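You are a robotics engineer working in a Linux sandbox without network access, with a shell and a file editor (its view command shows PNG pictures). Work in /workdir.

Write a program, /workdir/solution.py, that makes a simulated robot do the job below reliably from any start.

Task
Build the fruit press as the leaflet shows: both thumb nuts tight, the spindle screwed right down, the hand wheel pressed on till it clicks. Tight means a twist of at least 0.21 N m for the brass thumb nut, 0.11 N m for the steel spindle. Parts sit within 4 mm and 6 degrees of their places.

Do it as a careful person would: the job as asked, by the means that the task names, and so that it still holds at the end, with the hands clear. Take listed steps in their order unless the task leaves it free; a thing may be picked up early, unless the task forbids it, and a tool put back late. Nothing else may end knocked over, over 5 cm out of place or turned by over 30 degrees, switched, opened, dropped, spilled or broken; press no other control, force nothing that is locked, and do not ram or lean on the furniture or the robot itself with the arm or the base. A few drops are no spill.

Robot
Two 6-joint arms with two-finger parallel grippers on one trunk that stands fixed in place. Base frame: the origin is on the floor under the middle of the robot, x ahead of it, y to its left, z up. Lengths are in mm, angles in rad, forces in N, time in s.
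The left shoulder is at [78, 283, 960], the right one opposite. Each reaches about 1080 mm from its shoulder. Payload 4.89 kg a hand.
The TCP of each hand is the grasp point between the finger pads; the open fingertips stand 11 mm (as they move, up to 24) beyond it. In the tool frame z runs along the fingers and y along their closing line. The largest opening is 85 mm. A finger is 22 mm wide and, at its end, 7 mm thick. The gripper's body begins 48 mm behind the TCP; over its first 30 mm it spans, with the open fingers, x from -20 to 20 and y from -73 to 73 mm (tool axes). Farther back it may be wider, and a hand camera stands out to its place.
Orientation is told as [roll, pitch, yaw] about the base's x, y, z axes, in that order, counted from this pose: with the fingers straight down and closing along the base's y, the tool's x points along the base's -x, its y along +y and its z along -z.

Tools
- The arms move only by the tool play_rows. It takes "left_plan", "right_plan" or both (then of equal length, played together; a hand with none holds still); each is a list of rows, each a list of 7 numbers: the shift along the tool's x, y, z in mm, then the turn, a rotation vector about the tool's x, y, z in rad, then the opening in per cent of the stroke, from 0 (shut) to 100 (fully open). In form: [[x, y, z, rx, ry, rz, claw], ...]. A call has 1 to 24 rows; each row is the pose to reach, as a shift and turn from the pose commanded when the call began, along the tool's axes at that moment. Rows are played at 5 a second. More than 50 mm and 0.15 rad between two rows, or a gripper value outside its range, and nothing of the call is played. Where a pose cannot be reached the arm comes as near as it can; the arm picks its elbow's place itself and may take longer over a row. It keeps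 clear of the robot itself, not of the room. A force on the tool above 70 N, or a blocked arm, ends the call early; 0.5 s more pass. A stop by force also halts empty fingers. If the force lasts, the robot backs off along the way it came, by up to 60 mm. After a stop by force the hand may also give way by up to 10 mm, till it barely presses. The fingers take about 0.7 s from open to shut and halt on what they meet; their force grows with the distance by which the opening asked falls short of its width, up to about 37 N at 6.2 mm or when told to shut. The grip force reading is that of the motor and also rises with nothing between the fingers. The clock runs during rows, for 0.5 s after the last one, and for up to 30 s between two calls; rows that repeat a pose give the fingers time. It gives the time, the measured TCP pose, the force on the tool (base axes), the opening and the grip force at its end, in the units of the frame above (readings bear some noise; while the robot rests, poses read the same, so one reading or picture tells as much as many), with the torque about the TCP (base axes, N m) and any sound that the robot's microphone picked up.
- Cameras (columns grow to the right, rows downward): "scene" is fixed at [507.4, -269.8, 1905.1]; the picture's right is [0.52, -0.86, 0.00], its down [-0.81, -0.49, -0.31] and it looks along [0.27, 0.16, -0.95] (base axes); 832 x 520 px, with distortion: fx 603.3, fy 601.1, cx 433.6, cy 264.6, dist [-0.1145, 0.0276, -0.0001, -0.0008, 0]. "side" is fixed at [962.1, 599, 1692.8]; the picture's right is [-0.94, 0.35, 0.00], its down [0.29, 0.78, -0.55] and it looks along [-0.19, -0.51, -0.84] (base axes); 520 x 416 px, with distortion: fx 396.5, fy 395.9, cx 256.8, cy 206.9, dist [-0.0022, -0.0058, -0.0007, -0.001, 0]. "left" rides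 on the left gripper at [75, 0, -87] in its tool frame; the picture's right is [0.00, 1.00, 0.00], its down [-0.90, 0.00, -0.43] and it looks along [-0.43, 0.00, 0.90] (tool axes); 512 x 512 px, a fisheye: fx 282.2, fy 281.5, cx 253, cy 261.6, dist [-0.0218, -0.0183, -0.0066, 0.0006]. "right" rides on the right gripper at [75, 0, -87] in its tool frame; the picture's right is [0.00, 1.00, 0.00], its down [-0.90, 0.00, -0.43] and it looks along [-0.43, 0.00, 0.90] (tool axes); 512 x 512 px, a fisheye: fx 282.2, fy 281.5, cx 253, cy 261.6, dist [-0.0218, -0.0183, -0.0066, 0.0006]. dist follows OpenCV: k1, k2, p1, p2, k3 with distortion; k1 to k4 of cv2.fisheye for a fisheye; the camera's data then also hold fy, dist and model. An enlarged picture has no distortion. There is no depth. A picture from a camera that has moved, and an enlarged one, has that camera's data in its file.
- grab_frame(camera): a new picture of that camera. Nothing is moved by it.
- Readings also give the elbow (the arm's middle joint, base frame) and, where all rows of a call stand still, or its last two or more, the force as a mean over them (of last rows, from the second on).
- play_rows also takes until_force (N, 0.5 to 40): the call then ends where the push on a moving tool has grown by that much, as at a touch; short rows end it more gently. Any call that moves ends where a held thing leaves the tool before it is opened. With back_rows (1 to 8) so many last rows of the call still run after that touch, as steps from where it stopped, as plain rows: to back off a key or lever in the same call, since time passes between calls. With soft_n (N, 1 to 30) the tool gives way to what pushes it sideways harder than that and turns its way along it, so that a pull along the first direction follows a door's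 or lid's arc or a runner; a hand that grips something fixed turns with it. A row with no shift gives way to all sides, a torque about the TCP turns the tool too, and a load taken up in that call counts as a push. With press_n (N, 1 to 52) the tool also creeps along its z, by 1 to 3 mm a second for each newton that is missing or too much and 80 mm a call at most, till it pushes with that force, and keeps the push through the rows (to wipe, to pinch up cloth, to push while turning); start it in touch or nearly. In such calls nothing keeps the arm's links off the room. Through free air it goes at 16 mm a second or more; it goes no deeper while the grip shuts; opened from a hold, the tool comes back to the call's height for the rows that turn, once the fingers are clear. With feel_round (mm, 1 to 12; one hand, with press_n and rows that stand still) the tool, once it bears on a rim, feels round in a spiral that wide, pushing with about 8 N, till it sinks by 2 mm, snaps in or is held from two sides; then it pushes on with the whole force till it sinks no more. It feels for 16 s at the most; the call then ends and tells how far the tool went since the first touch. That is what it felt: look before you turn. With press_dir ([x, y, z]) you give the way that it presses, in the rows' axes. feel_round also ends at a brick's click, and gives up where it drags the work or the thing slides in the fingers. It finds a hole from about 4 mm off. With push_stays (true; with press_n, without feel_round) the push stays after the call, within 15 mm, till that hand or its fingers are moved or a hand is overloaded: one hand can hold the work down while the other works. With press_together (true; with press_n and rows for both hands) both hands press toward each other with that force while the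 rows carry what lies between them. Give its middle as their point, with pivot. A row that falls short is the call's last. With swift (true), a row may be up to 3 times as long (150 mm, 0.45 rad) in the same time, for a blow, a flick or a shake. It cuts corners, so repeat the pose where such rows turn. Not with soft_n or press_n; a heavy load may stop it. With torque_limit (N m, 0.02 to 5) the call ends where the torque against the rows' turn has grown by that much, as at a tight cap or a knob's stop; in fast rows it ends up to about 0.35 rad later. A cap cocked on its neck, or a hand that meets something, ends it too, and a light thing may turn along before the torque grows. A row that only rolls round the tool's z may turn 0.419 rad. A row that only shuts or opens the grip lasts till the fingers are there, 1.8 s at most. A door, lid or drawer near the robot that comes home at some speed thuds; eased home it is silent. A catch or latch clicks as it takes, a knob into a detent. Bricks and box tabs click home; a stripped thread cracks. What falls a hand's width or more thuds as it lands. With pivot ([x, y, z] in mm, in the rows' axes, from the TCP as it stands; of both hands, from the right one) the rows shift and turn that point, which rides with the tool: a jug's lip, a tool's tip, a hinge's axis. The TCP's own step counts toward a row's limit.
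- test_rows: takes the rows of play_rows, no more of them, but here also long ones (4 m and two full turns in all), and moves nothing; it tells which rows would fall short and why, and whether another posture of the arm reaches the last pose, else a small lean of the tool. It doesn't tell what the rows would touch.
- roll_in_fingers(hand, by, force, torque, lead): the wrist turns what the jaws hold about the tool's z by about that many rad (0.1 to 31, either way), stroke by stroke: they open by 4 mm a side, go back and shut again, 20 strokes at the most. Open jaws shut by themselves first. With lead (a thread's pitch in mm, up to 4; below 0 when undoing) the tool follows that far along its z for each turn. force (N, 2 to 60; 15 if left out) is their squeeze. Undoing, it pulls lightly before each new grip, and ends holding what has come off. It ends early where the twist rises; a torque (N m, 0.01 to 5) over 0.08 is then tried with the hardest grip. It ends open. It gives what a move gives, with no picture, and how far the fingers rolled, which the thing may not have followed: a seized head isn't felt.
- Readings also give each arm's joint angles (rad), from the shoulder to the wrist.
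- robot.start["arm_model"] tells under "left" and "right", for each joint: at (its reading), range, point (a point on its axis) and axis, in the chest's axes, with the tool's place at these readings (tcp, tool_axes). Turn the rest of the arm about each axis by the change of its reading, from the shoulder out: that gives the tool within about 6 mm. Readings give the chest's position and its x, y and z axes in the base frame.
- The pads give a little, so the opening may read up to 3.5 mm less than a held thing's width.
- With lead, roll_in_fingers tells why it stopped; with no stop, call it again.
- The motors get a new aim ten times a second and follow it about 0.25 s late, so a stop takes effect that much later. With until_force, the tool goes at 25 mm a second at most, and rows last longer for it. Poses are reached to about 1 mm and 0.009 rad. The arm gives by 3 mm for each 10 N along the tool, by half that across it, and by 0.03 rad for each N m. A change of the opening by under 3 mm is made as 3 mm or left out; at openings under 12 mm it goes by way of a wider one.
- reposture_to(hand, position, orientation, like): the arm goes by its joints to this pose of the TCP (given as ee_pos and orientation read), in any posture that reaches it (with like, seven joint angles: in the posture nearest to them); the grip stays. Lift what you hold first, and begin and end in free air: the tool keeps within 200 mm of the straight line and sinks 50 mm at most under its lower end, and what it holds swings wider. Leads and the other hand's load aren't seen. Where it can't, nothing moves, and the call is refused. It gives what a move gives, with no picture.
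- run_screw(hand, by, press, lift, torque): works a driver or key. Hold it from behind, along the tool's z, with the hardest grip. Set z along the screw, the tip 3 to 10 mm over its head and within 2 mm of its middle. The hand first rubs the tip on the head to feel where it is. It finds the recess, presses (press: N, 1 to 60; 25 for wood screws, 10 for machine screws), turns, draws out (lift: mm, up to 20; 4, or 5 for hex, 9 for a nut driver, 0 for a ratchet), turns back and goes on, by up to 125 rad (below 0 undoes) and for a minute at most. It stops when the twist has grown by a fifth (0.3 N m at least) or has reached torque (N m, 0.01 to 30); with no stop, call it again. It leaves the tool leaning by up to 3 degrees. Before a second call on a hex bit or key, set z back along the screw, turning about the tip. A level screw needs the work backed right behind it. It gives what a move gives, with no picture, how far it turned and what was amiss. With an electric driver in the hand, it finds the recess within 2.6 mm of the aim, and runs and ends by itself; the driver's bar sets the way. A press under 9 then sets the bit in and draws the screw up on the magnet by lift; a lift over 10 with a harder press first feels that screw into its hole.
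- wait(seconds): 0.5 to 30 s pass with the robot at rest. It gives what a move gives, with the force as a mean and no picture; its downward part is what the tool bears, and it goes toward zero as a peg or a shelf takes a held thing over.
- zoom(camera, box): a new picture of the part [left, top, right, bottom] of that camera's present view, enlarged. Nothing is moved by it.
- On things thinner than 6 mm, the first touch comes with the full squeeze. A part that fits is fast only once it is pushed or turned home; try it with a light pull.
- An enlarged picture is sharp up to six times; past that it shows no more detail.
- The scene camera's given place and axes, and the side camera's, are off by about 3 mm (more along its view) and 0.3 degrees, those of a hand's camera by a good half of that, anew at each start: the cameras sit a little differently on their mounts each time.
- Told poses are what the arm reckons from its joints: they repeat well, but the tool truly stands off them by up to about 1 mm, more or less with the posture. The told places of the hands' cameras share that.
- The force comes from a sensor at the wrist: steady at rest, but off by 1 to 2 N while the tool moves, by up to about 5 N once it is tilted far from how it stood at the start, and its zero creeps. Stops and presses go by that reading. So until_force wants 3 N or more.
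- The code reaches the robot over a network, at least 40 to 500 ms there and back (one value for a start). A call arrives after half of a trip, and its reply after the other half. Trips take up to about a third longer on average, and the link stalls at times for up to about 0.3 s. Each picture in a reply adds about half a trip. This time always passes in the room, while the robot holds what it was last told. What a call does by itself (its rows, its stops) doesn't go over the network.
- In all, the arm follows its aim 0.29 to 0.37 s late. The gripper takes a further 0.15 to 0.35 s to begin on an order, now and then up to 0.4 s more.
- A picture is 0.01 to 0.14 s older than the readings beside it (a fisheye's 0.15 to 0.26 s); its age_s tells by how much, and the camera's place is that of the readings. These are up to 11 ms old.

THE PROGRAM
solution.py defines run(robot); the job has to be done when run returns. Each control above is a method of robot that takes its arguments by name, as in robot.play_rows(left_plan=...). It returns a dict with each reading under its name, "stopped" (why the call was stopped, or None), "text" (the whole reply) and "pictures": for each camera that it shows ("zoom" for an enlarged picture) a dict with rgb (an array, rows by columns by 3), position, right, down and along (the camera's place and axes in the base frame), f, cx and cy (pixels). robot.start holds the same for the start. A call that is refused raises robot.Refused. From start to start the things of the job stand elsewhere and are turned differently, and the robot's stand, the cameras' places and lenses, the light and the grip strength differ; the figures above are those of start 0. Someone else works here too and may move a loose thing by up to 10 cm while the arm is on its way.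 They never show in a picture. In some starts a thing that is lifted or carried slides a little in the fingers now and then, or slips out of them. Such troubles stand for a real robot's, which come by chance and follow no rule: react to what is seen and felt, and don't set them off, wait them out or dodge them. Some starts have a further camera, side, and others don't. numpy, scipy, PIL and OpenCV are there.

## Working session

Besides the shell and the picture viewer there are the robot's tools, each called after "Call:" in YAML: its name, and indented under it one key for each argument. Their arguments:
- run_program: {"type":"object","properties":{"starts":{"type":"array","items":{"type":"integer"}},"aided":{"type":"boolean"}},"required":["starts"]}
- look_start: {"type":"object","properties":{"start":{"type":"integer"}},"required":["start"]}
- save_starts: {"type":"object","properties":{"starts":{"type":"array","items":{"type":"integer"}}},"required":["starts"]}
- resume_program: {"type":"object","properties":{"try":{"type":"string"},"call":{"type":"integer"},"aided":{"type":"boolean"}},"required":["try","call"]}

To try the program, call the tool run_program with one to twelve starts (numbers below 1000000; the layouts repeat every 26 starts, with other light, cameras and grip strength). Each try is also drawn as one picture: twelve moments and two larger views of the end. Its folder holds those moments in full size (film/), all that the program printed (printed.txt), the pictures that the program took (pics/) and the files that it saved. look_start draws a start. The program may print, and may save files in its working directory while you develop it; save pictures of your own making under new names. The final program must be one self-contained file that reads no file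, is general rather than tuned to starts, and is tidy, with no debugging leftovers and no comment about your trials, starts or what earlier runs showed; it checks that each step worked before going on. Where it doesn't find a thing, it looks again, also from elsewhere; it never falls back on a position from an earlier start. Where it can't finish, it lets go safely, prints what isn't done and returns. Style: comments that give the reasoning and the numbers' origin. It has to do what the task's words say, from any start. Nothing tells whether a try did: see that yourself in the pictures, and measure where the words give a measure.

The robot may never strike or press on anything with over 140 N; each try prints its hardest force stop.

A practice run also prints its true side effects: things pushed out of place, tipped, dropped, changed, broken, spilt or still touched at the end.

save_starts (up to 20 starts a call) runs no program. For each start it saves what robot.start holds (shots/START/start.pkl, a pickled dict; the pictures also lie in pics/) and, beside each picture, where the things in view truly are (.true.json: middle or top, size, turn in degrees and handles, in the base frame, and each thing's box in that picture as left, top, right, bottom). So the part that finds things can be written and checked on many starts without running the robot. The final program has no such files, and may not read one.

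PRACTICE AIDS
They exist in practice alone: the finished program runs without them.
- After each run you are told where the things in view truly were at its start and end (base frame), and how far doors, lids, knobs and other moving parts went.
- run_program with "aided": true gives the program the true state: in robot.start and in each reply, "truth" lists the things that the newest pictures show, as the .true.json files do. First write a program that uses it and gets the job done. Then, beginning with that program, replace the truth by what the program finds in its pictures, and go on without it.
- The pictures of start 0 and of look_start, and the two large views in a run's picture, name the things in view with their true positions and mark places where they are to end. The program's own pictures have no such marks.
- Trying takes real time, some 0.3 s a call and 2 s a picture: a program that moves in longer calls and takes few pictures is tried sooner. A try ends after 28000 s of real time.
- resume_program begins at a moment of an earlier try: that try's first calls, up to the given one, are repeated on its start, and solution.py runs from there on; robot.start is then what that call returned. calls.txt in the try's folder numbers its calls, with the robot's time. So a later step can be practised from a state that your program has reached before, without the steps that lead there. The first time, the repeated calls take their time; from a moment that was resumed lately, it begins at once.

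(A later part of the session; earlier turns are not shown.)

```bash
cd /workdir && cat src/10_base.py src/20_shapes.py
```

```text
"""Builds the fruit press of the leaflet with two arms.

The scene camera gives a plan of the table. Every grasp and every joint is then
measured from close by with the hand's own camera, by fitting the part's edges, and
is checked afterwards by touch and by another picture. Lengths are in mm, angles in
rad, forces in N. A pose is a 4 x 4 matrix; a part's frame has its origin under its
middle and z up. The parts' sizes were measured in the hand cameras' pictures.
"""
import copy
import dataclasses
import functools
import itertools
import types

import cv2
import numpy as np
from scipy.spatial import KDTree
from scipy.spatial.transform import Rotation

TABLE_Z = 740.0
X, Y, Z = np.eye(3)


class Trouble(Exception):
    """A step did not work; the message says what was seen or felt."""


# ---------------------------------------------------------------- poses

def pose(place=(0, 0, 0), turn=(0, 0, 0)):
    """The pose at a place, turned by a rotation vector."""
    T = np.eye(4)
    T[:3, :3] = cv2.Rodrigues(np.array(turn, float))[0]
    T[:3, 3] = place
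    return T


def upright(x, y, z, yaw=0.0):
    return pose((x, y, z), yaw * Z)


def inverse(T):
    return np.linalg.inv(T)


def carry(T, points):
    return np.asarray(points, float) @ T[:3, :3].T + T[:3, 3]


def shifted(T, by):
    """T moved along the base's axes."""
    return pose(by) @ T


def turn_of(T):
    return Rotation.from_matrix(T[:3, :3]).as_rotvec()


def yaw_of(T):
    return np.arctan2(T[1, 0] - T[0, 1], T[0, 0] + T[1, 1])


def tilt_of(T):
    return np.arccos(np.clip(T[2, 2], -1, 1))


def wrap(angle, period=2 * np.pi):
    return (angle + period / 2) % period - period / 2


def length(v):
    return np.linalg.norm(v, axis=-1)


def unit(v):
    return v / np.maximum(length(v), 1e-9)[..., None]


def apart(A, B):
    """The level distance between two poses."""
    return length(A[:2, 3] - B[:2, 3])


def heading(angle):
    return np.array([np.cos(angle), np.sin(angle), 0.0])


# ---------------------------------------------------------------- shapes

def rectangle(half_x, half_y):
    return np.array([[half_x, -half_y], [half_x, half_y], [-half_x, half_y], [-half_x, -half_y]])


def polygon(radius, sides):
    """A regular polygon with its corners on that radius and a side facing +x."""
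    angles = (np.arange(sides) - 0.5) * 2 * np.pi / sides
    return radius * np.c_[np.cos(angles), np.sin(angles)]


def octagon(to_flat):
    return polygon(to_flat / np.cos(np.pi / 8), 8)


class Shape:
    """A thing's edges, to find it in pictures, and its convex solids, to keep clear of it.

    An edge sample holds a point, its tangent, the normals of the two faces that meet
    there, and whether it shows as a crease when both faces are in view. Otherwise it
    counts only where it is the outline.
    """

    def __init__(self, period=0.0, samples=4):
        self.period = period            # it looks the same after this turn; 0: it is round
        self.samples = samples          # the fewest on a straight edge
        self.edges = np.zeros((0, 13))
        self.rods = []                  # cylinders: their outline depends on the viewpoint
        self.planes = np.zeros((0, 4))
        self.starts = []                # each solid's first plane
        self.corners = []               # each solid's corners
        self.skin = np.zeros((0, 3))    # points all over the solids

    def sweep(self, outline, profile, at=np.eye(4), creases=(), step=4.0):
        """Edges of a profile of (outward, z) swept round a polygon, or round the z axis.

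        The profile runs anticlockwise round the material; creases are its indices.
        """
        profile = np.array(profile, float)
        along = unit(np.diff(profile, axis=0))
        faces = np.c_[along[:, 1], -along[:, 0]]
        for i, (out, z) in enumerate(profile[1:-1], 1):
            if outline is None:
                angles = np.linspace(0, 2 * np.pi, max(14, int(2 * np.pi * out / step)), endpoint=False)
                normal = np.array([heading(a) for a in angles])
                points = normal * out + z * Z
                if abs(along[i, 0]) < 1e-6 and profile[i + 1, 1] - z > 6:
                    self.rods.append((carry(at, [z * Z, profile[i + 1, 1] * Z]), out))
            else:
                corners = np.c_[outline, np.zeros(len(outline))]
                sides = np.cross(unit(np.roll(corners, -1, 0) - corners), Z)
                before = np.roll(sides, 1, 0)
                corners = corners + out * (sides + before) / (1 + (sides * before).sum(1))[:, None] + z * Z
                runs = [self._run(a, b, step) for a, b in zip(corners, np.roll(corners, -1, 0))]
                points = np.vstack(runs)
                normal = np.repeat(sides, [len(run) for run in runs], 0)
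                rise = profile[i + 1, 1] - z
                if abs(along[i, 0]) < 1e-6 and rise > 10:
                    for corner, a, b in zip(corners, sides, before):
                        self._add(at, self._run(corner, corner + rise * Z, step), Z, a, b, False)
            a, b = (normal * face[0] + Z * face[1] for face in faces[i - 1:i + 1])
            self._add(at, points, np.cross(Z, normal), a, b, i in creases)
        return self

    def line(self, start, end, step=4.0):
        """An edge that shows from anywhere above."""
        start, end = np.array(start, float), np.array(end, float)
        self._add(np.eye(4), self._run(start, end, step), unit(end - start), Z, Z, True)
        return self

    def _run(self, a, b, step):
        count = max(self.samples, int(length(b - a) / step))
        return a + (b - a) * ((np.arange(count) + 1) / (count + 1))[:, None]

    def _add(self, at, points, tangent, a, b, crease):
        ways = [np.broadcast_to(v, points.shape) @ at[:3, :3].T for v in (tangent, a, b)]
        self.edges = np.vstack([self.edges, np.c_[(carry(at, points), *ways, np.full(len(points), crease))]])

    def solid(self, outline, low, high, at=np.eye(4), step=5.0):
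        """An upright prism on a convex polygon."""
        corners = np.c_[outline, np.zeros(len(outline))]
        ahead = np.roll(corners, -1, 0)
        normals = np.vstack([np.cross(unit(ahead - corners), Z), Z, -Z]) @ at[:3, :3].T
        anchors = carry(at, np.vstack([corners, high * Z, low * Z]))
        self.starts.append(len(self.planes))
        self.corners.append(carry(at, np.vstack([corners + low * Z, corners + high * Z])))
        self.planes = np.vstack([self.planes, np.c_[normals, -(normals * anchors).sum(1)]])
        rim = np.vstack([np.linspace(a, b, int(length(b - a) / step) + 1, endpoint=False)
                         for a, b in zip(corners, ahead)])
        middle = corners.mean(0)
        depth = int(length(rim - middle).min() / step) + 1
        skin = [rim + z * Z for z in np.linspace(low, high, int((high - low) / step) + 2)]
        skin += [(middle + (rim - middle) * k / depth + z * Z)[::max(1, depth // max(k, 1))]
                 for k in range(depth) for z in (low, high)]
        self.skin = np.vstack([self.skin, carry(at, np.vstack(skin))])
        self.bounds = self.skin.min(0), self.skin.max(0)
        self.hull = np.array(list(itertools.product(*zip(*self.bounds))))
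        return self

    def box(self, xs, ys, zs, step=5.0):
        outline = rectangle(abs(xs[1] - xs[0]) / 2, abs(ys[1] - ys[0]) / 2) + [np.mean(xs), np.mean(ys)]
        return self.solid(outline, min(zs), max(zs), step=step)

    def wall(self, inner, outer, low, high, sides):
        """A ring of prisms, with these distances from the axis to its flats."""
        half = np.tan(np.pi / sides)
        piece = np.array([[inner, -inner * half], [outer, -outer * half], [outer, outer * half], [inner, inner * half]])
        for k in range(sides):
            self.solid(piece, low, high, upright(0, 0, 0, 2 * np.pi * k / sides), step=8.0)
        return self

    def distance(self, points, limit):
        """How near the points (in the shape's frame) come to the solids, up to limit."""
        points = points[((points > self.bounds[0] - limit) & (points < self.bounds[1] + limit)).all(1)]
        if not len(points):
            return limit
        heights = self.planes[:, :3] @ points.T + self.planes[:, 3:]
        return min(limit, np.maximum.reduceat(heights, self.starts).min())

    def hides(self, points, eye, skin):
        """Which points the solids, grown by skin, hide from the eye (all in the shape's frame)."""
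        if not self.starts:
            return np.zeros(len(points), bool)
        height = self.planes[:, :3] @ points.T + self.planes[:, 3:] - skin
        slope = self.planes[:, :3] @ (eye - points).T
        crossing = -height / np.where(np.abs(slope) < 1e-9, 1e-9, slope)
        enters = np.maximum.reduceat(np.where(slope <= -1e-9, crossing, 0), self.starts)
        leaves = np.minimum.reduceat(np.where(slope > -1e-9, crossing, 1), self.starts)
        return (np.maximum(enters, 0) < np.minimum(leaves, 0.9)).any(0)     # short of the camera's own housing

    def outline(self, eye):
        """Points and tangents of the edges that face the eye (in the shape's frame)."""
        points, tangents, a, b = (self.edges[:, k:k + 3] for k in (0, 3, 6, 9))
        sight = unit(eye - points)
        front_a, front_b = (a * sight).sum(1) > 0, (b * sight).sum(1) > 0
        shown = (front_a != front_b) | (front_a & front_b & (self.edges[:, 12] > 0))
        points, tangents = [points[shown]], [tangents[shown]]
        for ends, radius in self.rods:
            axis = unit(ends[1] - ends[0])
            across = np.cross(axis, eye - ends[0])
            if length(across) > 2.5 * radius:
                near = radius / length(across)
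                for side in (1, -1):
                    out = side * np.sqrt(1 - near ** 2) * unit(across) + near * np.cross(unit(across), axis)
                    points.append(self._run(*ends, 1.2 + length(ends[1] - ends[0]) / 60) + radius * out)
                    tangents.append(np.tile(axis, (len(points[-1]), 1)))
        return np.vstack(points), np.vstack(tangents)


def slab(height, bevel=0.4, low=0.0, out=0.0):
    """The profile of a flat part with a bevelled top edge; its top's edge is index 3."""
    return [(out - 1, low), (out, low), (out, height - bevel), (out - bevel, height), (out - bevel - 1, height)]


def hole(radius, top):
    """The profile of a hole's mouth; its edge is index 1."""
    return [(radius + 1, top), (radius, top), (radius, top - 1)]


# Heights are counted from each part's own foot.
POST_X, SHOULDER, STUD_TOP = 85.0, 165.0, 199.0
FLOOR, BOSS = 36.0, 42.0                # the pan's floor and the octagon on it
RING_H, SLOT_R, SLOT_FLOOR = 16.0, 50.0, 3.0
STAVE_H, HOOP_H, HOOP_ROOF = 95.0, 14.0, 3.0
PLATE_H, BAR_H, BUSH_H, NUT_H = 104.0, 18.0, 21.0, 14.0
COLLAR_LOW, COLLAR_TOP, SPINDLE_H, COLLAR_R = 36.0, 54.0, 66.0, 12.9
WHEEL_H, BLOCK_H, BLOCK_HOLE = 22.0, 33.0, pose(6 * Z)
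RACK_H, RACK_SLOTS = 20.0, [pose((0, y, 8)) for y in (-63, -21, 21, 63)]
TABLE_HALF = np.array([350.0, 600.0])


def pan_shape():
    """The posts stand on the x axis and the spout points along -y."""
    pan = Shape(2 * np.pi)
    pan.sweep(None, [(100, 30), (102.3, 31), (104.1, 47.6), (103.2, 48.8), (101, 48.8)], step=6)
    pan.edges = pan.edges[(np.abs(pan.edges[:, 0]) > 20) | (pan.edges[:, 1] > 0)]
    pan.sweep(octagon(40), [(0, FLOOR), (0, BOSS), (-1, BOSS)], creases=[1])
    for side in (1, -1):
        at = pose(side * POST_X * X)
        pan.sweep(None, [(6, 90), (7.5, 90), (7.5, SHOULDER), (6, SHOULDER)], at, creases=[2])
        pan.sweep(None, [(3, SHOULDER), (3.8, SHOULDER), (3.8, 196.5), (3, STUD_TOP), (2, STUD_TOP)], at, creases=[3])
        pan.solid(polygon(7.5, 12), FLOOR, SHOULDER, at).solid(polygon(3.8, 8), SHOULDER, STUD_TOP - 0.5, at)
        pan.line((side * 14, -106, 47), (side * 14, -126, 47))
    pan.edges = pan.edges[np.abs(pan.edges[:, 2] - 90) > 0.1]
    pan.line((-11, -126, FLOOR), (11, -126, FLOOR))
    pan.solid(polygon(102, 24), 30, FLOOR, step=12).solid(octagon(40), FLOOR, BOSS, step=12)
    pan.solid(polygon(94, 16), 0, 30, step=12)      # round all the feet
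    return pan.wall(100.3, 103, FLOOR, 48.5, 24).box((-14, 14), (-126, -102), (33, 47))


def ring_shape():
    ring = Shape(np.pi / 4)
    ring.sweep(octagon(50), [(0, 0), (9, 0), (9, RING_H), (-9, RING_H), (-9, 0), (0, 0)], creases=[2, 3])
    for k in range(8):
        ring.sweep(rectangle(5.45, 16.5), hole(0, RING_H), upright(0, 0, 0, k * np.pi / 4) @ pose(SLOT_R * X),
                   creases=[1], step=7)
    return ring.wall(41, 59, 0, RING_H, 8)


def stave_shape():
    """Seen edge-on, only its short edges tell where it is along its width, so they get many samples."""
    stave = Shape(np.pi, samples=14)
    profile = [(-3, 0), (-1.5, 0), (0, 1.5), (0, STAVE_H - 1.5), (-1.5, STAVE_H), (-3, STAVE_H)]
    stave.sweep(rectangle(15, 4), profile, creases=[3, 4], step=2.5)
    return stave.solid(rectangle(15, 4), 1.5, STAVE_H - 1.5).solid(rectangle(13.5, 2.5), 0, STAVE_H)


def hoop_shape():
    """Its outer wall mirrors the table and hardly shows, so it has no edges there."""
    hoop = Shape().sweep(None, [(59.1, 13), (59.1, HOOP_H), (43.4, HOOP_H), (43.4, 13)], creases=[1, 2])
    return hoop.sweep(None, [(42.3, 1), (42.3, 0), (44, 0)]).wall(42.6, 59.8, 0, HOOP_H - 0.5, 24)


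def plate_shape():
    plate = Shape().sweep(None, [(39, 0), (39.9, 0), (39.9, 13), (39, 13)], creases=[2])
    plate.sweep(None, [(18, 16), (18, 16.8), (9, 20)], creases=[1])
    plate.sweep(None, [(10, 19), (9, 20), (9, PLATE_H - 1.5), (8, PLATE_H), (6, PLATE_H)], creases=[3])
    return plate.solid(polygon(40, 20), 0, 13, step=8).solid(polygon(9, 12), 13, PLATE_H - 0.5)


def bar_shape():
    bar = Shape(np.pi).sweep(rectangle(100, 14), slab(BAR_H), creases=[3])
    for side in (1, -1):
        bar.sweep(None, hole(4.8, BAR_H), pose(side * POST_X * X), creases=[1])
    bar.sweep(None, [(12, BAR_H), (12, BUSH_H), (7.3, BUSH_H), (6.3, BUSH_H - 1)], creases=[1, 2], step=2.5)
    return bar.solid(rectangle(100, 14), 0, BAR_H).solid(polygon(12, 12), BAR_H, BUSH_H)


def nut_shape():
    profile = [(7, 0), (8, 0), (8, 4.5), (14, 4.5), (14.65, 5.2), (14.65, 13.3), (14.1, NUT_H), (4.3, NUT_H), (4.3, 13)]
    nut = Shape().sweep(None, profile, creases=[6, 7], step=2)
    return nut.solid(polygon(14.5, 16), 5, NUT_H - 0.3).solid(polygon(8, 12), 0, 5)


def spindle_shape():
    """Thread up to the collar, then the pin for the wheel."""
    spindle = Shape().sweep(None, [(3, 0), (4.2, 0), (4.2, 1)], step=3)
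    profile = [(6, COLLAR_LOW), (COLLAR_R, COLLAR_LOW), (COLLAR_R, COLLAR_TOP), (6, COLLAR_TOP)]
    spindle.sweep(None, profile, creases=[2], step=3).sweep(None, [(5.5, 65), (5.5, SPINDLE_H), (4, SPINDLE_H)], creases=[1])
    for radius, low, high in ((4.5, 1, 8), (5.7, 8, COLLAR_LOW), (6, COLLAR_TOP, SPINDLE_H - 1)):
        spindle.rods.append((np.array([low * Z, high * Z]), radius))
        spindle.solid(polygon(radius, 12), low, high)
    return spindle.solid(polygon(COLLAR_R, 16), COLLAR_LOW, COLLAR_TOP)


def wheel_shape():
    tube = [(37.2 + 4.7 * np.cos(a), 4.5 + 4.6 * np.sin(a)) for a in np.arange(-5, 14) * np.pi / 8]
    wheel = Shape().sweep(None, tube)
    wheel.sweep(None, [(13, 9), (12.6, 10), (12.6, 20.2), (11.6, 21.8), (8, WHEEL_H + 0.5), (0, 23)], step=2.5)
    return wheel.wall(34.5, 39.8, 1.2, 7.8, 16).solid(polygon(12.4, 12), 0, 21).solid(polygon(34, 12), 4, 4.5, step=10)


def block_shape():
    block = Shape(np.pi / 2).sweep(rectangle(25, 25), slab(BLOCK_H), creases=[3])
    block.sweep(rectangle(7, 7), hole(0, BLOCK_H), creases=[1])
    return block.wall(7, 25, 0, BLOCK_H, 4)


def rack_shape(slots=()):
    rack = Shape(np.pi).sweep(rectangle(28.3, 85.6), slab(RACK_H), creases=[3])
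    for slot in slots:
        rack.sweep(rectangle(15, 4), slab(STAVE_H, 1.5), slot, creases=[3]).solid(rectangle(15, 4), 0, STAVE_H - 1, slot)
    return rack.solid(rectangle(28.3, 85.6), 0, RACK_H, step=8)


def leaflet_shape():
    """The room taken by the leaflet's stand, with 12 mm to spare; the origin is its lower edge's middle."""
    return Shape().solid(np.array([[-14, 0], [220, 0], [138, 280]]), -222, 222, pose(turn=X * np.pi / 2), step=40)


def print_shape():
    """The leaflet's edges and the lines between its 4 x 3 panels. It faces -x and leans back by 28 degrees."""
    sheet, up = Shape(2 * np.pi), unit(np.array([142.0, 0, 264]))
    for height in (0, 88, 177, 266, 300):
        sheet.line(height * up - 205 * Y, height * up + 205 * Y, step=10)
    for y in (-209, -101, 0, 101, 209):
        sheet.line(y * Y, y * Y + 266 * up, step=8)
    return sheet


def table_shape():
    """Only its four edges."""
    table = Shape(np.pi)
    corners = np.c_[rectangle(*TABLE_HALF), np.zeros(4)]
    for k, (start, end) in enumerate(zip(corners, np.roll(corners, -1, 0))):
        table.corners.append(np.array([start, end, start * 1.02 - 30 * Z, end * 1.02 - 30 * Z]))
        if k:                           # the far edge meets the wall and hardly shows
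            table.line(start, end, step=10)
    return table


SHAPES = {"pan": pan_shape(), "ring": ring_shape(), "stave": stave_shape(), "hoop": hoop_shape(),
          "plate": plate_shape(), "bar": bar_shape(), "nut": nut_shape(), "spindle": spindle_shape(),
          "wheel": wheel_shape(), "block": block_shape(), "rack": rack_shape(), "leaflet": leaflet_shape(),
          "full rack": rack_shape(RACK_SLOTS), "print": print_shape(), "table": table_shape()}


# ---------------------------------------------------------------- the gripper, in tool axes

FULL_GAP = 85.3
CAMERA = pose((75, 0, -87))
CAMERA[:3, :3] = np.array([[0, 1, 0], [-0.9026, 0, -0.4305], [-0.4305, 0, 0.9026]]).T


def fingertip(gap):
    """How far the tips stand beyond the TCP: they swing on 57.5 mm links, from 11 mm when open."""
    return np.sqrt(57.5 ** 2 - (gap / 2 - 5.5) ** 2) - 32.9


GRIPPERS = {}


def gripper_shape(gap):
    """The hand with its camera at this opening; its edges are those of the pads."""
    gap = min(round(gap), FULL_GAP) if gap < FULL_GAP - 0.5 else FULL_GAP
    if gap not in GRIPPERS:
        g, t = gap / 2, fingertip(gap)
        hand = Shape()
        for s in (1, -1):
            hand.box((-11, 11), (s * g, s * (g + 7)), (t - 37.5, t), step=4)
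            hand.box((-7.5, 7.5), (s * (g + 7), s * (g + 13.5)), (t - 40, t - 6))
            hand.box((-16, 16), (s * (g + 1), s * (g + 14)), (t - 56, t - 39), step=6)
            elbow = np.array([s * (57 + 0.22 * g), -65 - 0.45 * g])
            links = ((s * (g + 14), t - 46), (s * (g + 27), t - 50), 13.5), \
                    ((s * (g + 27), t - 50), elbow, 13.5), ((s * (g + 7), t - 52), (s * 13, -80), 19.5)
            for start, end, half in links:
                start, end = np.array(start), np.array(end)
                way = unit(end - start)
                axes = np.array([way, [-way[1], way[0]]])
                outline = rectangle(length(end - start) / 2 + 3, 7) @ axes + (start + end) / 2
                hand.solid(outline, -half, half, pose(turn=np.ones(3) * 2 * np.pi / 27 ** 0.5), step=6)
        hand.box((-15, 15), (-24, 24), (-80, -48), step=7).box((-20, 20), (-44, 44), (-95, -62), step=7)
        hand.solid(polygon(39, 16), -200, -95, step=9).box((-56, -31), (-18, 18), (-120, -80), step=7)
        hand.solid(rectangle(16, 15), -27, -1, CAMERA, step=7).box((35, 70), (-8, 8), (-124, -100), step=8)
        GRIPPERS[gap] = hand
    return GRIPPERS[gap]


def pads_shape():
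    """The open pads' edges that the hand's camera sees: a gauge for how it sits on its mount."""
    pads, g, t = Shape(), FULL_GAP / 2, fingertip(FULL_GAP)
    for s in (1, -1):
        for start, end in (((-11, g, t - 36), (-11, g, t - 5)), ((-6, g, t), (6, g, t)),
                           ((11, g + 1.25, t - 37), (11, g + 1.25, t - 5)),
                           ((11, g + 6.6, t - 37), (11, g + 6.6, t - 5)),
                           ((11, g + 1.3, t - 37.2), (11, g + 6.6, t - 37.2)),
                           ((9.8, g, t - 1.2), (9.8, g + 6.6, t - 1.2))):
            pads.line(np.array(start) * [1, s, 1], np.array(end) * [1, s, 1], step=1.2)
    pads.edges[:, 6:12] = np.tile(-Z, 2)
    return pads
```

```bash
cd /workdir && cat src/30_vision.py
```

```text
# ---------------------------------------------------------------- pictures

def sample(image, pixels):
    """Bilinear values at pixels (... x 2); zero outside the image."""
    flat = np.clip(pixels, -1e4, 1e4).reshape(-1, 2).astype(np.float32)
    padded = np.resize(flat, (-(-len(flat) // 512), 512, 2))
    values = cv2.remap(image, padded, None, cv2.INTER_LINEAR)
    return values.reshape(-1, *image.shape[2:])[:len(flat)].reshape(*pixels.shape[:-1], *image.shape[2:])


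def edge_field(image, blur, faint=1.2):
    """Per pixel (cos, sin) of twice the edge's direction, fading out under a slope of faint.

    All clear edges count alike, so that neither the light nor the colours matter.
    """
    dx, dy = (cv2.Sobel(image, cv2.CV_32F, k, 1 - k, scale=1 / 8) for k in (1, 0))
    xx, yy, xy = ((a * b).mean(2) for a, b in ((dx, dx), (dy, dy), (dx, dy)))
    power = xx + yy
    local = cv2.GaussianBlur(power, (0, 0), 2.5)    # dividing by it thins wide, soft edges
    field = np.dstack([xx - yy, 2 * xy]) / (0.6 * power + 0.4 * local + faint ** 2)[..., None]
    return cv2.GaussianBlur(field, (0, 0), blur)


def doubled(tangents):
    """What edge_field gives on edges that run along these 2-D tangents."""
    t = unit(tangents)
    return np.stack([t[..., 1] ** 2 - t[..., 0] ** 2, -2 * t[..., 0] * t[..., 1]], -1)


def camera_pose(picture):
    T = pose(picture["position"])
    T[:3, :3] = Rotation.from_matrix(np.array([picture[k] for k in ("right", "down", "along")]).T).as_matrix()
    return T


def in_sight(shape, T, eye, others):
    """The edge points and tangents of a shape at T that neither it nor the others hide from the eye."""
    points, tangents = shape.outline(carry(inverse(T), eye))
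    points, tangents = carry(T, points), tangents @ T[:3, :3].T
    for other, at, skin in [(shape, T, -0.45)] + [(*other, 0.8) for other in others]:
        shown = ~other.hides(carry(inverse(at), points), carry(inverse(at), eye), skin)
        points, tangents = points[shown], tangents[shown]
    return points, tangents


class View:
    """An undistorted picture with its camera; a hand's view also knows the tool's pose."""

    def __init__(self, rgb, camera, f, centre, known=None):
        self.rgb, self.f, self.centre = rgb, f, np.array(centre, float)
        self.camera, self.tool, self.blockers = camera, None, []
        self.known = np.ones(rgb.shape[:2], np.float32) if known is None else known
        # The root evens out the grain and the contrast between dark and bright places.
        self.image = cv2.GaussianBlur(16 * np.sqrt(rgb.astype(np.float32)), (0, 0), 0.8)
        self.fields = {}

    @property
    def eye(self):
        return self.camera[:3, 3]

    def project(self, points):
        local = (points - self.eye) @ self.camera[:3, :3]
        return local[..., :2] / np.maximum(local[..., 2:], 1e-3) * self.f + self.centre

    def inside(self, pixels):
        return sample(self.known, pixels) > 0.99

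    def pixel_size(self, point):
        return (point - self.eye) @ self.camera[:3, 2] / self.f

    def field(self, shrink):
        if shrink not in self.fields:
            small = cv2.resize(self.image, None, fx=1 / shrink, fy=1 / shrink, interpolation=cv2.INTER_AREA)
            self.fields[shrink] = edge_field(small, 0.8)
        return self.fields[shrink]

    def visible(self, shape, T, others=()):
        """The edge points and tangents of a shape at T that show in the picture."""
        points, tangents = in_sight(shape, T, self.eye, [*others, *self.blockers])
        inside = self.inside(self.project(points))
        return points[inside], tangents[inside]

    def without(self, others):
        """The same view with these shapes blanked out, so that they are not taken for something else."""
        view = copy.copy(self)
        view.known = self.known.copy()
        for shape, T in others:
            for corners in shape.corners:
                points = carry(T, corners)
                if ((points - self.eye) @ self.camera[:3, 2]).min() > 20:
                    hull = cv2.convexHull(np.int32(self.project(points)))
                    cv2.fillConvexPoly(view.known, hull, 0)
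                    cv2.polylines(view.known, [hull], True, 0, int(4 / self.pixel_size(points[0])) + 1)
        return view

    def plan(self, low, size, cell, z):
        """The picture laid flat on the plane at height z, with where it is known; rows run along y."""
        xs, ys = (low[k] + cell * np.arange(size[k]) for k in (0, 1))
        points = np.stack([*np.meshgrid(xs, ys), np.full(size[::-1], z)], -1)
        coarse = cell / self.pixel_size(points[size[1] // 2, size[0] // 2])
        image = cv2.GaussianBlur(self.image, (0, 0), coarse / 2.5) if coarse > 2 else self.image
        pixels = self.project(points)
        return sample(image, pixels), cv2.erode(np.uint8(self.inside(pixels)), np.ones((5, 5)))


def stitch(pictures):
    """One view from enlarged pictures of one camera; they share its axes, but not their exposure."""
    f = np.median([p["f"] for p in pictures])
    boxes = np.array([(np.array([[0, 0], p["rgb"].shape[1::-1]]) - [p["cx"], p["cy"]]) * f / p["f"] for p in pictures])
    centre = -boxes[:, 0].min(0)
    size = tuple(int(n) for n in boxes[:, 1].max(0) + centre)
    total, weight = np.zeros((*size[::-1], 3), np.float32), np.zeros(size[::-1], np.float32)
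    for p in pictures:
        scale = f / p["f"]
        warp = np.c_[scale * np.eye(2), centre - scale * np.array([p["cx"], p["cy"]])]
        ramps = [np.clip(np.minimum(np.arange(n), np.arange(n)[::-1]) - 2, 0, 40) for n in p["rgb"].shape[:2]]
        share = cv2.warpAffine(np.outer(*ramps).astype(np.float32), warp, size)
        tile = cv2.warpAffine(p["rgb"].astype(np.float32), warp, size)
        shared = (share > 0) & (weight > 0)
        if shared.sum() > 500:
            tile *= np.median(total[shared] / weight[shared, None] / np.maximum(tile[shared], 1), 0)
        total += tile * share[..., None]
        weight += share
    known = cv2.erode(np.float32(weight > 0), np.ones((7, 7)))
    return View(total / np.maximum(weight, 1e-6)[..., None], camera_pose(pictures[0]), f, centre, known)


# ---------------------------------------------------------------- finding shapes in pictures

def spot(view, shape, rest, low, high, yaws=None, cell=2.0, count=6):
    """Likely poses, best first, of a shape that lies as in rest anywhere between low and high.

    Its edges are matched, height by height, with the picture laid flat at that height.
    """
    middle = np.r_[(np.array(low) + high) / 2, TABLE_Z]
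    eye = carry(inverse(rest), Z * (view.eye[2] - TABLE_Z))
    points, tangents = shape.outline(eye)
    keep = ~shape.hides(points, eye, -0.45)
    points, tangents = carry(rest, points[keep]), tangents[keep] @ rest[:3, :3].T
    # Heights are lumped as far as the slant of the view allows: one cell of parallax.
    slant = (length(middle[:2] - view.eye[:2]) + length(np.subtract(high, low)) / 3) / (view.eye[2] - TABLE_Z)
    layers = np.round(points[:, 2] * slant / (2 * cell))
    half = int(length(points[:, :2]).max() / cell) + 2
    origin = np.array(low) - half * cell
    size = [cv2.getOptimalDFTSize(int((high[k] - low[k]) / cell) + 2 * half + 1) for k in (0, 1)]
    spectra = {}
    for layer in np.unique(layers):
        flat, known = view.plan(origin, size, cell, TABLE_Z + points[layers == layer, 2].mean())
        spectra[layer] = cv2.dft(edge_field(flat, 0.7, 2.5) * known[..., None])
    if yaws is None:
        period = shape.period if rest[2, 2] > 0.9 else 2 * np.pi
        yaws = np.linspace(0, period, int(period * half / 2.5) + 1, endpoint=False)
    span = tuple(slice(half, half + int((high[k] - low[k]) / cell) + 1) for k in (1, 0))
    best = best_yaw = None
    for yaw in yaws:
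        turn = upright(0, 0, 0, yaw)
        cells = np.round(carry(turn, points)[:, :2] / cell).astype(int)
        ways = doubled(carry(turn, tangents)[:, :2])
        total = 0
        for layer, spectrum in spectra.items():
            kernel, own = np.zeros_like(spectrum), layers == layer
            np.add.at(kernel, (cells[own, 1], cells[own, 0]), ways[own])
            total = total + cv2.mulSpectrums(spectrum, cv2.dft(kernel), 0, conjB=True)
        score = cv2.idft(total, flags=cv2.DFT_SCALE)[span][..., 0] / len(points)
        if best is None:
            best, best_yaw = score.copy(), np.full(score.shape, yaw)
        best_yaw[score > best] = yaw
        best = np.maximum(best, score)
    rows, columns = np.nonzero(best >= cv2.dilate(best, np.ones((7, 7))))
    order = np.argsort(-best[rows, columns])[:count]
    return [upright(low[0] + cell * c, low[1] + cell * r, TABLE_Z, best_yaw[r, c]) @ rest
            for r, c in zip(rows[order], columns[order])]


def flows(view, points, frame):
    """Pixels that the points move per mm along, and per rad about, the frame's axes: n x 2 x 6."""
    axes, arms = frame[:3, :3].T, points - frame[:3, 3]
    moves = [np.broadcast_to(axis, points.shape) for axis in axes] + [np.cross(axis, arms) for axis in axes]
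    pixels = view.project(points)
    return np.stack([(view.project(points + 1e-4 * move) - pixels) / 1e-4 for move in moves], -1)


def nudged(T, frame, change):
    return frame @ pose(change[:3], change[3:]) @ inverse(frame) @ T


def settle(view, shape, T, frame, spans, others, shrink=16):
    """The best match on a grid of shifts and turns of the frame, within spans; coarse at first, then finer."""
    points, tangents = view.visible(shape, T, others)
    if len(points) < 12:
        return T
    thin = slice(None, None, len(points) // 250 + 1)
    points, tangents = points[thin], tangents[thin]
    ways = doubled(view.project(points + 0.1 * tangents) - view.project(points))
    reach = np.sqrt((flows(view, points, frame) ** 2).sum(1).mean(0)) * spans      # in pixels
    while shrink > 1 and np.prod(2 * np.floor(reach / (0.75 * shrink)) + 1) < 8000:
        shrink //= 2
    steps = np.floor(reach / (1.5 * shrink)).astype(int)
    grids = [np.arange(-n, n + 1) / max(n, 1) * span for n, span in zip(steps, spans)]
    shifts = np.array(list(itertools.product(*grids[:3]))) @ frame[:3, :3].T
    found = []
    for turn in itertools.product(*grids[3:]):
        turned = carry(nudged(np.eye(4), frame, np.r_[0, 0, 0, turn]), points)
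        pixels = (view.project(turned + shifts[:, None]) + 0.5) / shrink - 0.5
        scores = (sample(view.field(shrink), pixels) * ways).sum(2).mean(1)
        found.append((scores.max(), np.r_[shifts[scores.argmax()] @ frame[:3, :3], turn]))
    T = nudged(T, frame, max(found, key=lambda pair: pair[0])[1])
    return T if shrink == 1 else settle(view, shape, T, frame, spans / np.maximum(steps, 1), others, shrink // 2)


def nearest_edges(view, points, tangents, reach):
    """Each point's normal in the picture, how far along it an edge lies, and how clear that is (0 to 1)."""
    pixels = view.project(points)
    along = unit(view.project(points + 0.1 * tangents) - pixels)
    normals = along[:, ::-1] * [1, -1]
    offsets = np.arange(-reach - 1, reach + 1.01, 0.5)
    line = sum(sample(view.image, (pixels + k * along)[:, None] + offsets[:, None] * normals[:, None])
               for k in (-2, 0, 2)) / 3
    slope, offsets = length(line[:, 2:] - line[:, :-2]), offsets[1:-1]
    peak = (slope[:, 1:-1] >= slope[:, 2:]) & (slope[:, 1:-1] >= slope[:, :-2])
    k = np.argmax(peak * slope[:, 1:-1] * np.exp(-0.5 * (offsets[1:-1] / reach) ** 2), 1)
    n = np.arange(len(k))
    a, b, c = slope[n, k], slope[n, k + 1], slope[n, k + 2]
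    offset = offsets[k + 1] + 0.25 * np.clip((a - c) / np.minimum(a - 2 * b + c, -1e-6), -2, 2)
    return normals, offset, peak[n, k] * b ** 2 / (b ** 2 + 16)


def fit(view, shape, T, spans, frame=None, others=()):
    """The pose near T that fits the picture best, and the share of its edges that were found.

    spans are how far it may be off: three shifts and three turns of the frame (its own if none).
    """
    spans = np.array(spans, float)
    frame = T if frame is None else frame
    start = T
    T = settle(view, shape, T, frame, spans, others)
    for reach in (5, 3, 2):
        points, tangents = view.visible(shape, T, others)
        if len(points) < 12:
            return start, 0.0
        normals, offset, clear = nearest_edges(view, points, tangents, reach)
        slopes = np.einsum("ni,nik->nk", normals, flows(view, points, frame)) * spans
        moved = inverse(frame) @ T @ inverse(start) @ frame
        so_far = np.r_[moved[:3, 3], turn_of(moved)] / np.maximum(spans, 1e-9) * (spans > 0)
        change = np.zeros(6)
        for _ in range(6):
            # Neighbouring samples err together, so all of them count as 40, good to a pixel each.
            weight = clear / (1 + ((offset - slopes @ change) / (0.35 * reach)) ** 2) * min(1, 40 / len(points))
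            change = np.linalg.solve(slopes.T * weight @ slopes + 4 * np.eye(6), slopes.T * weight @ offset - 4 * so_far)
        T = nudged(T, frame, change * spans)
    points, tangents = view.visible(shape, T, others)
    if len(points) < 12:
        return start, 0.0
    _, offset, clear = nearest_edges(view, points, tangents, 5)
    tolerance = max(1.2, 0.35 / view.pixel_size(T[:3, 3]))
    return T, float(np.mean(clear / (1 + (offset / tolerance) ** 4)))
```

```bash
cd /workdir && cat src/40_arm.py src/50_bench.py
```

```text
# ---------------------------------------------------------------- the arms

# Link lengths, from the joints' axes in robot.start["arm_model"].
UPPER_ARM, FOREARM, WRIST_SIDE, WRIST_LINK, TOOL_LENGTH = 425.0, 392.0, 127.0, 100.0, 242.0
ROLL_LIMIT = 2.95       # the last joint ends at 3.05
ROW_MM, ROW_RAD, MAX_ROWS = 40.0, 0.13, 20      # under play_rows' limits, and under half a turn a call


def tool_axes(facing, lean=0.0):
    """The tool turned so that its camera looks toward facing, the fingers leaning that way by lean."""
    return pose(turn=facing * Z) @ pose(turn=-lean * Y) @ pose(turn=np.pi * Y)


class Arm:
    """One arm: what it reaches, how it moves, and its camera."""

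    def __init__(self, robot, side):
        self.robot, self.side = robot, side
        self.sign = 1 if side == "left" else -1
        start = robot.start
        self.base = np.array(start["chest position"]) + start["arm_model"][side]["point"][0]
        self.lens = (start["pictures"].get(side) or robot.grab_frame(camera=side)["pictures"][side])
        self.mount = CAMERA
        self.bias, self.biases = np.zeros(3), []    # from the pose readings to the camera's steadier ones
        self.reply = start
        self.aim = self.measured                    # the commanded pose, from which rows are counted
        self.opening = self.gap
        self.adrift = False                         # a stop or a press has left the aim uncertain
        self.held, self.hold = None, None           # the thing in the fingers and its pose in tool axes
        self.width = FULL_GAP - 10                  # of what the fingers last went for
        self.parking = pose((340, self.sign * 560, 1050)) @ tool_axes(0)    # out of the cameras' way

    # -- readings

    @property
    def measured(self):
        T = pose(self.reply[self.side + "_ee_pos"] + self.bias)
        T[:3, :3] = Rotation.from_euler("xyz", self.reply[self.side + "_orientation"]).as_matrix() * [-1, 1, -1]
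        return T

    @property
    def gap(self):
        return self.reply[self.side + "_finger_gap"]

    @property
    def grips(self):
        """Whether the fingers are shut on that width; the pads give by up to 3.5 mm."""
        return self.opening == 0 and -4 < self.gap - self.width < 2.5

    @property
    def force(self):
        return np.array(self.reply[self.side + "_wrist_force"])

    @property
    def torque(self):
        return np.array(self.reply[self.side + "_ft_torque"])

    # -- kinematics, in the posture the arms start in: elbow up, wrist ahead

    def _wrist(self, place, along):
        """The wrist's middle from the base, the normal of the arm's plane, and the last link's way."""
        wrist = place - TOOL_LENGTH * along - self.base
        swing = np.arctan2(wrist[1], wrist[0]) + self.sign * np.arcsin(min(1, WRIST_SIDE / length(wrist[:2])))
        normal = heading(swing + np.pi / 2)
        return wrist, normal, unit(np.cross(along, normal))

    def roll(self, T):
        """The last joint's angle at this tool pose."""
        link = self._wrist(T[:3, 3], T[:3, 2])[2]
        return np.arctan2(T[:3, 1] @ link, -T[:3, 0] @ link)

    def spare(self, T):
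        """By how many mm the arm is short of full stretch; below 0 where it cannot take the pose."""
        wrist, normal, link = self._wrist(T[:3, 3], T[:3, 2])
        stretch = length(wrist - WRIST_LINK * link + self.sign * WRIST_SIDE * normal)
        if abs(T[:3, 2] @ normal) > 0.92 or abs(self.roll(T)) > ROLL_LIMIT or stretch < 200:
            return -100.0
        return UPPER_ARM + FOREARM - stretch

    def joints(self, T):
        """Middles of the balls, 58 mm in radius, that cover the wrist and the end of the forearm."""
        wrist, normal, link = self._wrist(T[:3, 3], T[:3, 2])
        second = wrist - WRIST_LINK * link
        first = second + self.sign * WRIST_SIDE * normal
        stretch = min(length(first), UPPER_ARM + FOREARM - 1)
        bend = np.arccos((UPPER_ARM ** 2 + stretch ** 2 - FOREARM ** 2) / (2 * UPPER_ARM * stretch))
        elbow = carry(pose(turn=-bend * normal), UPPER_ARM * unit(first))
        chain = [wrist, second, first, first + 0.6 * (elbow - first)]
        return self.base + np.vstack([np.linspace(a, b, 4) for a, b in zip(chain, chain[1:])])

    def between(self, A, B, mm=ROW_MM, rad=ROW_RAD):
        """Poses from A (left out) to B on a straight line, the last joint never passing its stop."""
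        rolls = self.roll(A), self.roll(B)
        swing = np.arccos(np.clip(A[:3, 2] @ B[:3, 2], -1, 1))
        count = int(max(length(B[:3, 3] - A[:3, 3]) / mm, swing / rad, abs(rolls[1] - rolls[0]) / rad)) + 1
        while True:
            poses = [A]
            for s in np.arange(1, count) / count:
                T = pose(A[:3, 3] + s * (B[:3, 3] - A[:3, 3]))
                along = unit(A[:3, 2] + s * (B[:3, 2] - A[:3, 2]))
                link = self._wrist(T[:3, 3], along)[2]
                x = carry(pose(turn=(rolls[0] + s * (rolls[1] - rolls[0])) * along), -link)
                T[:3, :3] = np.c_[x, np.cross(along, x), along]
                poses.append(T)
            poses.append(B)
            if count > 150 or all(length(turn_of(inverse(a) @ b)) < 1.1 * rad for a, b in zip(poses, poses[1:])):
                return poses[1:]
            count += 1 + count // 4

    def within_reach(self, T, spare=14.0):
        """T, drawn toward the arm's base as far as it has to be."""
        for _ in range(8):
            short = spare - self.spare(T)
            if short <= 0 or short > 100 + spare - 1e-6:
                break
            T = shifted(T, unit((self.base - T[:3, 3]) * [1, 1, 0]) * (short + 1))
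        return T

    # -- moving

    def rows(self, poses):
        steps = [inverse(self.aim) @ T for T in poses]
        share = float(np.clip(100 * self.opening / 85, 0, 100))
        return [[*map(float, step[:3, 3]), *map(float, turn_of(step)), share] for step in steps]

    def heard(self, reply, aim=None):
        """Takes in a reply; aim is the commanded pose if the call ran through freely."""
        self.reply = reply
        if aim is None:
            self.aim, self.adrift = self.measured, True
        else:
            self.aim = aim

    def play(self, poses, **options):
        """Plays the poses as rows; gives why it stopped, or None."""
        for first in range(0, len(poses), MAX_ROWS):
            part = poses[first:first + MAX_ROWS]
            reply = self.robot.play_rows(**{self.side + "_plan": self.rows(part)}, **options)
            yielding = "press_n" in options or "soft_n" in options
            self.heard(reply, None if reply["stopped"] or yielding else part[-1])
            if reply["stopped"]:
                return reply["stopped"]
        return None

    def move(self, *goals, mm=ROW_MM, rad=ROW_RAD, **options):
        """Goes to the goals in turn. The arm lags by two rows, so it waits that long at each."""
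        poses = [self.aim]
        for goal in goals:
            poses += self.between(poses[-1], goal, mm, rad) + [goal] * 2
        return self.play(poses[1:], **options)

    def free_move(self, *goals, **options):
        """A move through free air. The pose read at its end tells where the aim truly is."""
        stopped = self.move(*goals, **options)
        if stopped:
            raise Trouble(f"the {self.side} arm was stopped on its way: {stopped}")
        # A reading errs by 0.3 mm, so a sure aim takes over only a quarter of the difference.
        miss = inverse(self.aim) @ self.measured
        share = 1.0 if self.adrift or length(miss[:3, 3]) > 1.5 else 0.25
        self.aim, self.adrift = self.aim @ pose(share * miss[:3, 3], share * turn_of(miss)), False

    def set_gap(self, opening, rows=4):
        self.opening = opening
        return self.play([self.aim] * rows)

    # -- its camera

    def look(self, points, margin):
        """An enlarged picture of these points and margin round them."""
        view = self._view([self._zoom(carry(inverse(self.aim @ self.mount), points), margin)])
        self.aim, self.adrift = view.tool, False    # moves are counted from where the picture was truly taken
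        return view

    def _zoom(self, local, margin):
        off_axis = np.minimum(np.arctan2(length(local[:, :2]), local[:, 2]), 0.85)
        pixels = self.lens["f"] * off_axis[:, None] * unit(local[:, :2]) + [self.lens["cx"], self.lens["cy"]]
        border = self.lens["f"] * margin / length(local)[:, None]
        low, high = (pixels - border).min(0), (pixels + border).max(0)
        half = max(43, (high - low).max() / 2)      # past six times, a box of 86 pixels, a picture gains nothing
        box = np.clip([(low + high) / 2 - half, (low + high) / 2 + half], 0, self.lens["rgb"].shape[1::-1])
        return self.robot.zoom(camera=self.side, box=[int(edge) for edge in box.ravel()])["pictures"]["zoom"]

    def _view(self, pictures):
        first = pictures[0]
        view = stitch(pictures) if len(pictures) > 1 else \
            View(first["rgb"], camera_pose(first), first["f"], (first["cx"], first["cy"]))
        view.tool = view.camera @ inverse(CAMERA)
        view.camera = view.tool @ self.mount
        view.blockers = [(gripper_shape(self.gap), view.tool)]
        miss = view.tool[:3, 3] - self.reply[self.side + "_ee_pos"]
        if length(miss) < 2.5:
            self.biases.append(miss)
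            self.bias = np.median(self.biases, 0)
        return view

    def calibrate(self):
        """The camera sits some 2 mm off its told place; its picture of the open pads tells how."""
        pads = pads_shape()
        local = carry(inverse(CAMERA), pads.edges[:, :3])
        view = self._view([self._zoom(local[side * local[:, 0] > 0], 7.0) for side in (1, -1)])
        view.camera, view.blockers = CAMERA, []
        T, _ = fit(view, pads, np.eye(4), [6, 6, 6, 0, 0, 0])
        T, quality = fit(view, pads, T, [1.5, 1.5, 1.5, 0.004, 0.004, 0.004])
        if quality > 0.55:
            self.mount = inverse(T) @ CAMERA
        return quality > 0.55



# ---------------------------------------------------------------- what stands on the table

# The ways a part can rest on a flat top, each with the middle of its footprint at the origin.
STANDING = np.eye(4)
RESTS = {"spindle": [pose(COLLAR_R * Z, Y * np.pi / 2) @ pose(-SPINDLE_H / 2 * Z)],
         "stave": [pose(4 * Z, X * np.pi / 2) @ pose(-STAVE_H / 2 * Z)]}
SEEN = 0.3          # the share of its edges that a thing must show; bare table gives under 0.2
BALL = 58.0         # the radius of the arm's wrist joints


class Thing:
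    def __init__(self, kind, T):
        self.kind, self.shape, self.T = kind, SHAPES[kind], T
        self.holder = None      # the rack or block that it stands in, or the pan once it is fitted
        self.rough = True       # only a fixed camera has seen it, to some 10 mm
        self.astray = False     # it may not be where T says

    @property
    def fitted(self):
        return self.holder is not None and self.holder.kind == "pan"

    @property
    def middle(self):
        return carry(self.T, np.mean(self.shape.bounds, 0))


def box_round(shape, T):
    return carry(T, shape.hull)


def enlarged(robot, camera):
    """The table's region in a fixed camera's enlarged pictures, at about 1 mm a pixel."""
    lens = robot.start["pictures"][camera]
    frame = np.array(lens["rgb"].shape[1::-1])
    xs, ys = np.meshgrid(np.arange(540, 1260, 30), np.arange(-800, 640, 30))
    local = carry(inverse(camera_pose(lens)), np.c_[xs.ravel(), ys.ravel(), np.full(xs.size, TABLE_Z)])
    local = local[length(local[:, :2]) < 1.1 * local[:, 2]]
    matrix = np.array([[lens["f"], 0, lens["cx"]], [0, lens["fy"], lens["cy"]], [0, 0, 1]])
    pixels = cv2.projectPoints(local, np.zeros(3), np.zeros(3), matrix, np.array(lens["dist"], float))[0][:, 0]
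    pixels = pixels[((pixels > 0) & (pixels < frame)).all(1)]
    size = frame * min(1, 0.9 * lens["f"] / np.median(local[:, 2]))
    low = np.minimum(pixels.min(0), frame - size)
    high = np.maximum(low, pixels.max(0) - size)
    corners = itertools.product(*(np.linspace(a, b, int(np.ceil((b - a) / (0.9 * s))) + 1)
                                  for a, b, s in zip(low, high, size)))
    boxes = [[int(edge) for edge in (*corner, *(corner + size))] for corner in corners
             if (np.abs(pixels - corner - size / 2) < 0.45 * size).all(1).any()]
    return stitch([robot.zoom(camera=camera, box=box)["pictures"]["zoom"] for box in boxes])


def search(view, shape, rests, low, high, yaws=None, cell=2.0):
    """The best pose of a shape resting between low and high, and the share of its edges that show."""
    best = None, 0.0
    for rest in rests:
        reach = length(carry(rest, shape.edges[:, :3])[:, :2]).max()
        turn = min(0.15, 4 * cell / reach) if shape.period or rest[2, 2] < 0.9 else 0
        for rank, T in enumerate(spot(view, shape, rest, low, high, yaws, cell)):
            T, quality = fit(view, shape, T, [3 * cell, 3 * cell, 0, 0, 0, turn], pose((T @ inverse(rest))[:3, 3]))
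            shown = len(view.visible(shape, T)[0]) / len(shape.outline(carry(inverse(T), view.eye))[0])
            # A few edges fit by chance; so do the poorer matches of the coarse search.
            best = max(best, (T, quality * min(1, shown + 0.4) - 0.02 * rank), key=lambda pair: pair[1])
    return best


class Bench:
    """The table and the things on it."""

    def __init__(self):
        self.table = None
        self.things = []

    def all(self, kind):
        return [thing for thing in self.things if thing.kind == kind]

    def one(self, kind):
        return self.all(kind)[0]

    def loose(self, kind):
        return [thing for thing in self.all(kind) if not thing.fitted]

    def shapes(self, *but, near=None):
        return [(thing.shape, thing.T) for thing in self.things
                if thing not in but and (near is None or length(thing.middle[:2] - near[:2]) < 260)]

    def add(self, kind, T, holder=None):
        self.things.append(Thing(kind, T))
        self.things[-1].holder = holder
        return self.things[-1]

    def put(self, thing, T):
        """Moves a thing in the plan, with all that stands in it."""
        for other in self.things:
            if other.holder is thing:
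                self.put(other, T @ inverse(thing.T) @ other.T)
        thing.T = T

    def correct(self, thing, T, reach=200.0):
        """Takes in a close look. A fixed camera errs alike on things near each other, so they shift too."""
        shift = carry(T @ inverse(thing.T), thing.middle) - thing.middle
        if thing.rough and (length(shift) < 7 or thing.kind == "pan"):
            for other in self.things:
                if other.rough and other is not thing and apart(other.T, thing.T) < reach:
                    other.T = shifted(other.T, shift)
        self.put(thing, T) if not thing.rough else setattr(thing, "T", T)
        thing.rough = thing.astray = False

    def on_table(self, points, margin):
        return (np.abs(carry(inverse(self.table), points)[..., :2]) < TABLE_HALF - margin).all()

    # -- finding things

    def find(self, view, kind, but=(), near=None, reach=150.0):
        """Where one more thing of this kind is, anywhere on the table or near a place; None if it doesn't show."""
        low, high = self.table[:2, 3] - TABLE_HALF + 12, self.table[:2, 3] + TABLE_HALF - 12
        if near is not None:
            low, high = np.maximum(low, near[:2] - reach), np.minimum(high, near[:2] + reach)
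        if (high - low).min() < 10:
            return None
        view = view.without(self.shapes(*but) + [(SHAPES["table"], self.table)])
        yaws = np.arange(-0.6, 0.6, 0.03) if kind == "print" else None        # the leaflet faces the robot
        cell = {"print": 4.0, "pan": 4.0}.get(kind, 2.0)
        T, quality = search(view, SHAPES[kind], RESTS.get(kind, [STANDING]), low, high, yaws, cell)
        note("find", kind, T, quality)
        # The spindle mirrors the table, which hides half of its outline.
        return T if quality > (SEEN if kind in ("spindle", "print") else SEEN + 0.12) else None

    def survey(self, views):
        """Finds everything, the large things first; takes further views only while something is missing."""
        missing = ["pan", "full rack", "full rack", "ring", "hoop", "bar", "print", "wheel", "plate", "block",
                   "nut", "nut", "spindle"]
        for view in views:
            if self.table is None:
                # The table stands square before the robot, its front edge within arm's reach.
                T, quality = search(view, SHAPES["table"], [STANDING], (800, -400), (1200, 400), [0], 5.0)
                if quality < SEEN:
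                    continue
                self.table = T
            missing = [kind for kind in missing if not self._enter(view, kind)]
            if not missing:
                return
        if missing != ["print"]:
            raise Trouble("not found on the table: " + ", ".join(missing))

    def resurvey(self, views):
        """Finds again whatever is astray or no longer shows in its place."""
        lost = None
        for view in views:
            if lost is None:
                lost = [thing for thing in self.things if not self._stays(view, thing)]
            for thing in sorted(lost, key=lambda thing: -length(np.ptp(thing.shape.hull, axis=0))):
                if self._relocate(view, thing, lost):
                    lost.remove(thing)
            note("lost", [thing.kind for thing in lost])
            if not lost:
                return
        if any(thing.astray for thing in lost):
            raise Trouble("not found again: " + ", ".join(thing.kind for thing in lost if thing.astray))

    def _stays(self, view, thing):
        if thing.kind == "leaflet" or thing.holder and not thing.astray:
            return True
        T, quality = fit(view, thing.shape, thing.T, [5, 5, 0, 0, 0, 0.05], pose(thing.middle), self.shapes(thing))
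        keep(thing.kind, view, thing.shape, T, self.shapes(thing), quality, thing.T)
        return quality > SEEN + 0.12 and not thing.astray

    def _relocate(self, view, thing, lost):
        riders = [other for other in self.things if other.holder is thing]
        T = self.find(view, thing.kind, lost + riders)
        if T is not None:
            self.put(thing, T)
            thing.holder, thing.rough, thing.astray = None, True, False
        return T is not None

    def _enter(self, view, kind):
        if kind == "spindle":
            for block in self.all("block"):
                T, quality = fit(view, SHAPES[kind], block.T @ BLOCK_HOLE, [3, 3, 0, 0, 0, 0], others=self.shapes())
                note("spindle in block", quality)
                if quality > SEEN + 0.12:
                    return self.add(kind, block.T @ BLOCK_HOLE, block)
        T = self.find(view, kind)
        if T is not None and kind == "full rack":
            rack = self.add("rack", T)
            return [self.add("stave", T @ slot, rack) for slot in RACK_SLOTS]
        return T is not None and self.add("leaflet" if kind == "print" else kind, T)

    # -- keeping clear

    def clearance(self, arm, T, gap, but=(), load=np.zeros((0, 3)), limit=20.0):
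        """The room round the fingertips, and round the rest of the hand, its load's points and the wrist."""
        skin = gripper_shape(gap).skin
        tips = skin[:, 2] > -5
        groups = carry(T, skin[tips]), carry(T, np.vstack([skin[~tips], load])), arm.joints(T)
        things = [thing for thing in self.things if thing not in but]
        boxes = np.array([box_round(thing.shape, thing.T) for thing in things])
        lows, highs = boxes.min(1), boxes.max(1)
        rooms = []
        for points, radius in zip(groups, (0, 0, BALL)):
            low, high = points.min(0), points.max(0)
            room = min(limit + radius, low[2] - TABLE_Z)
            for k in np.nonzero(((lows < high + room) & (highs > low - room)).all(1))[0]:
                room = things[k].shape.distance(carry(inverse(things[k].T), points), room)
            rooms.append(room - radius)
        return rooms[0], min(rooms[1:])
```

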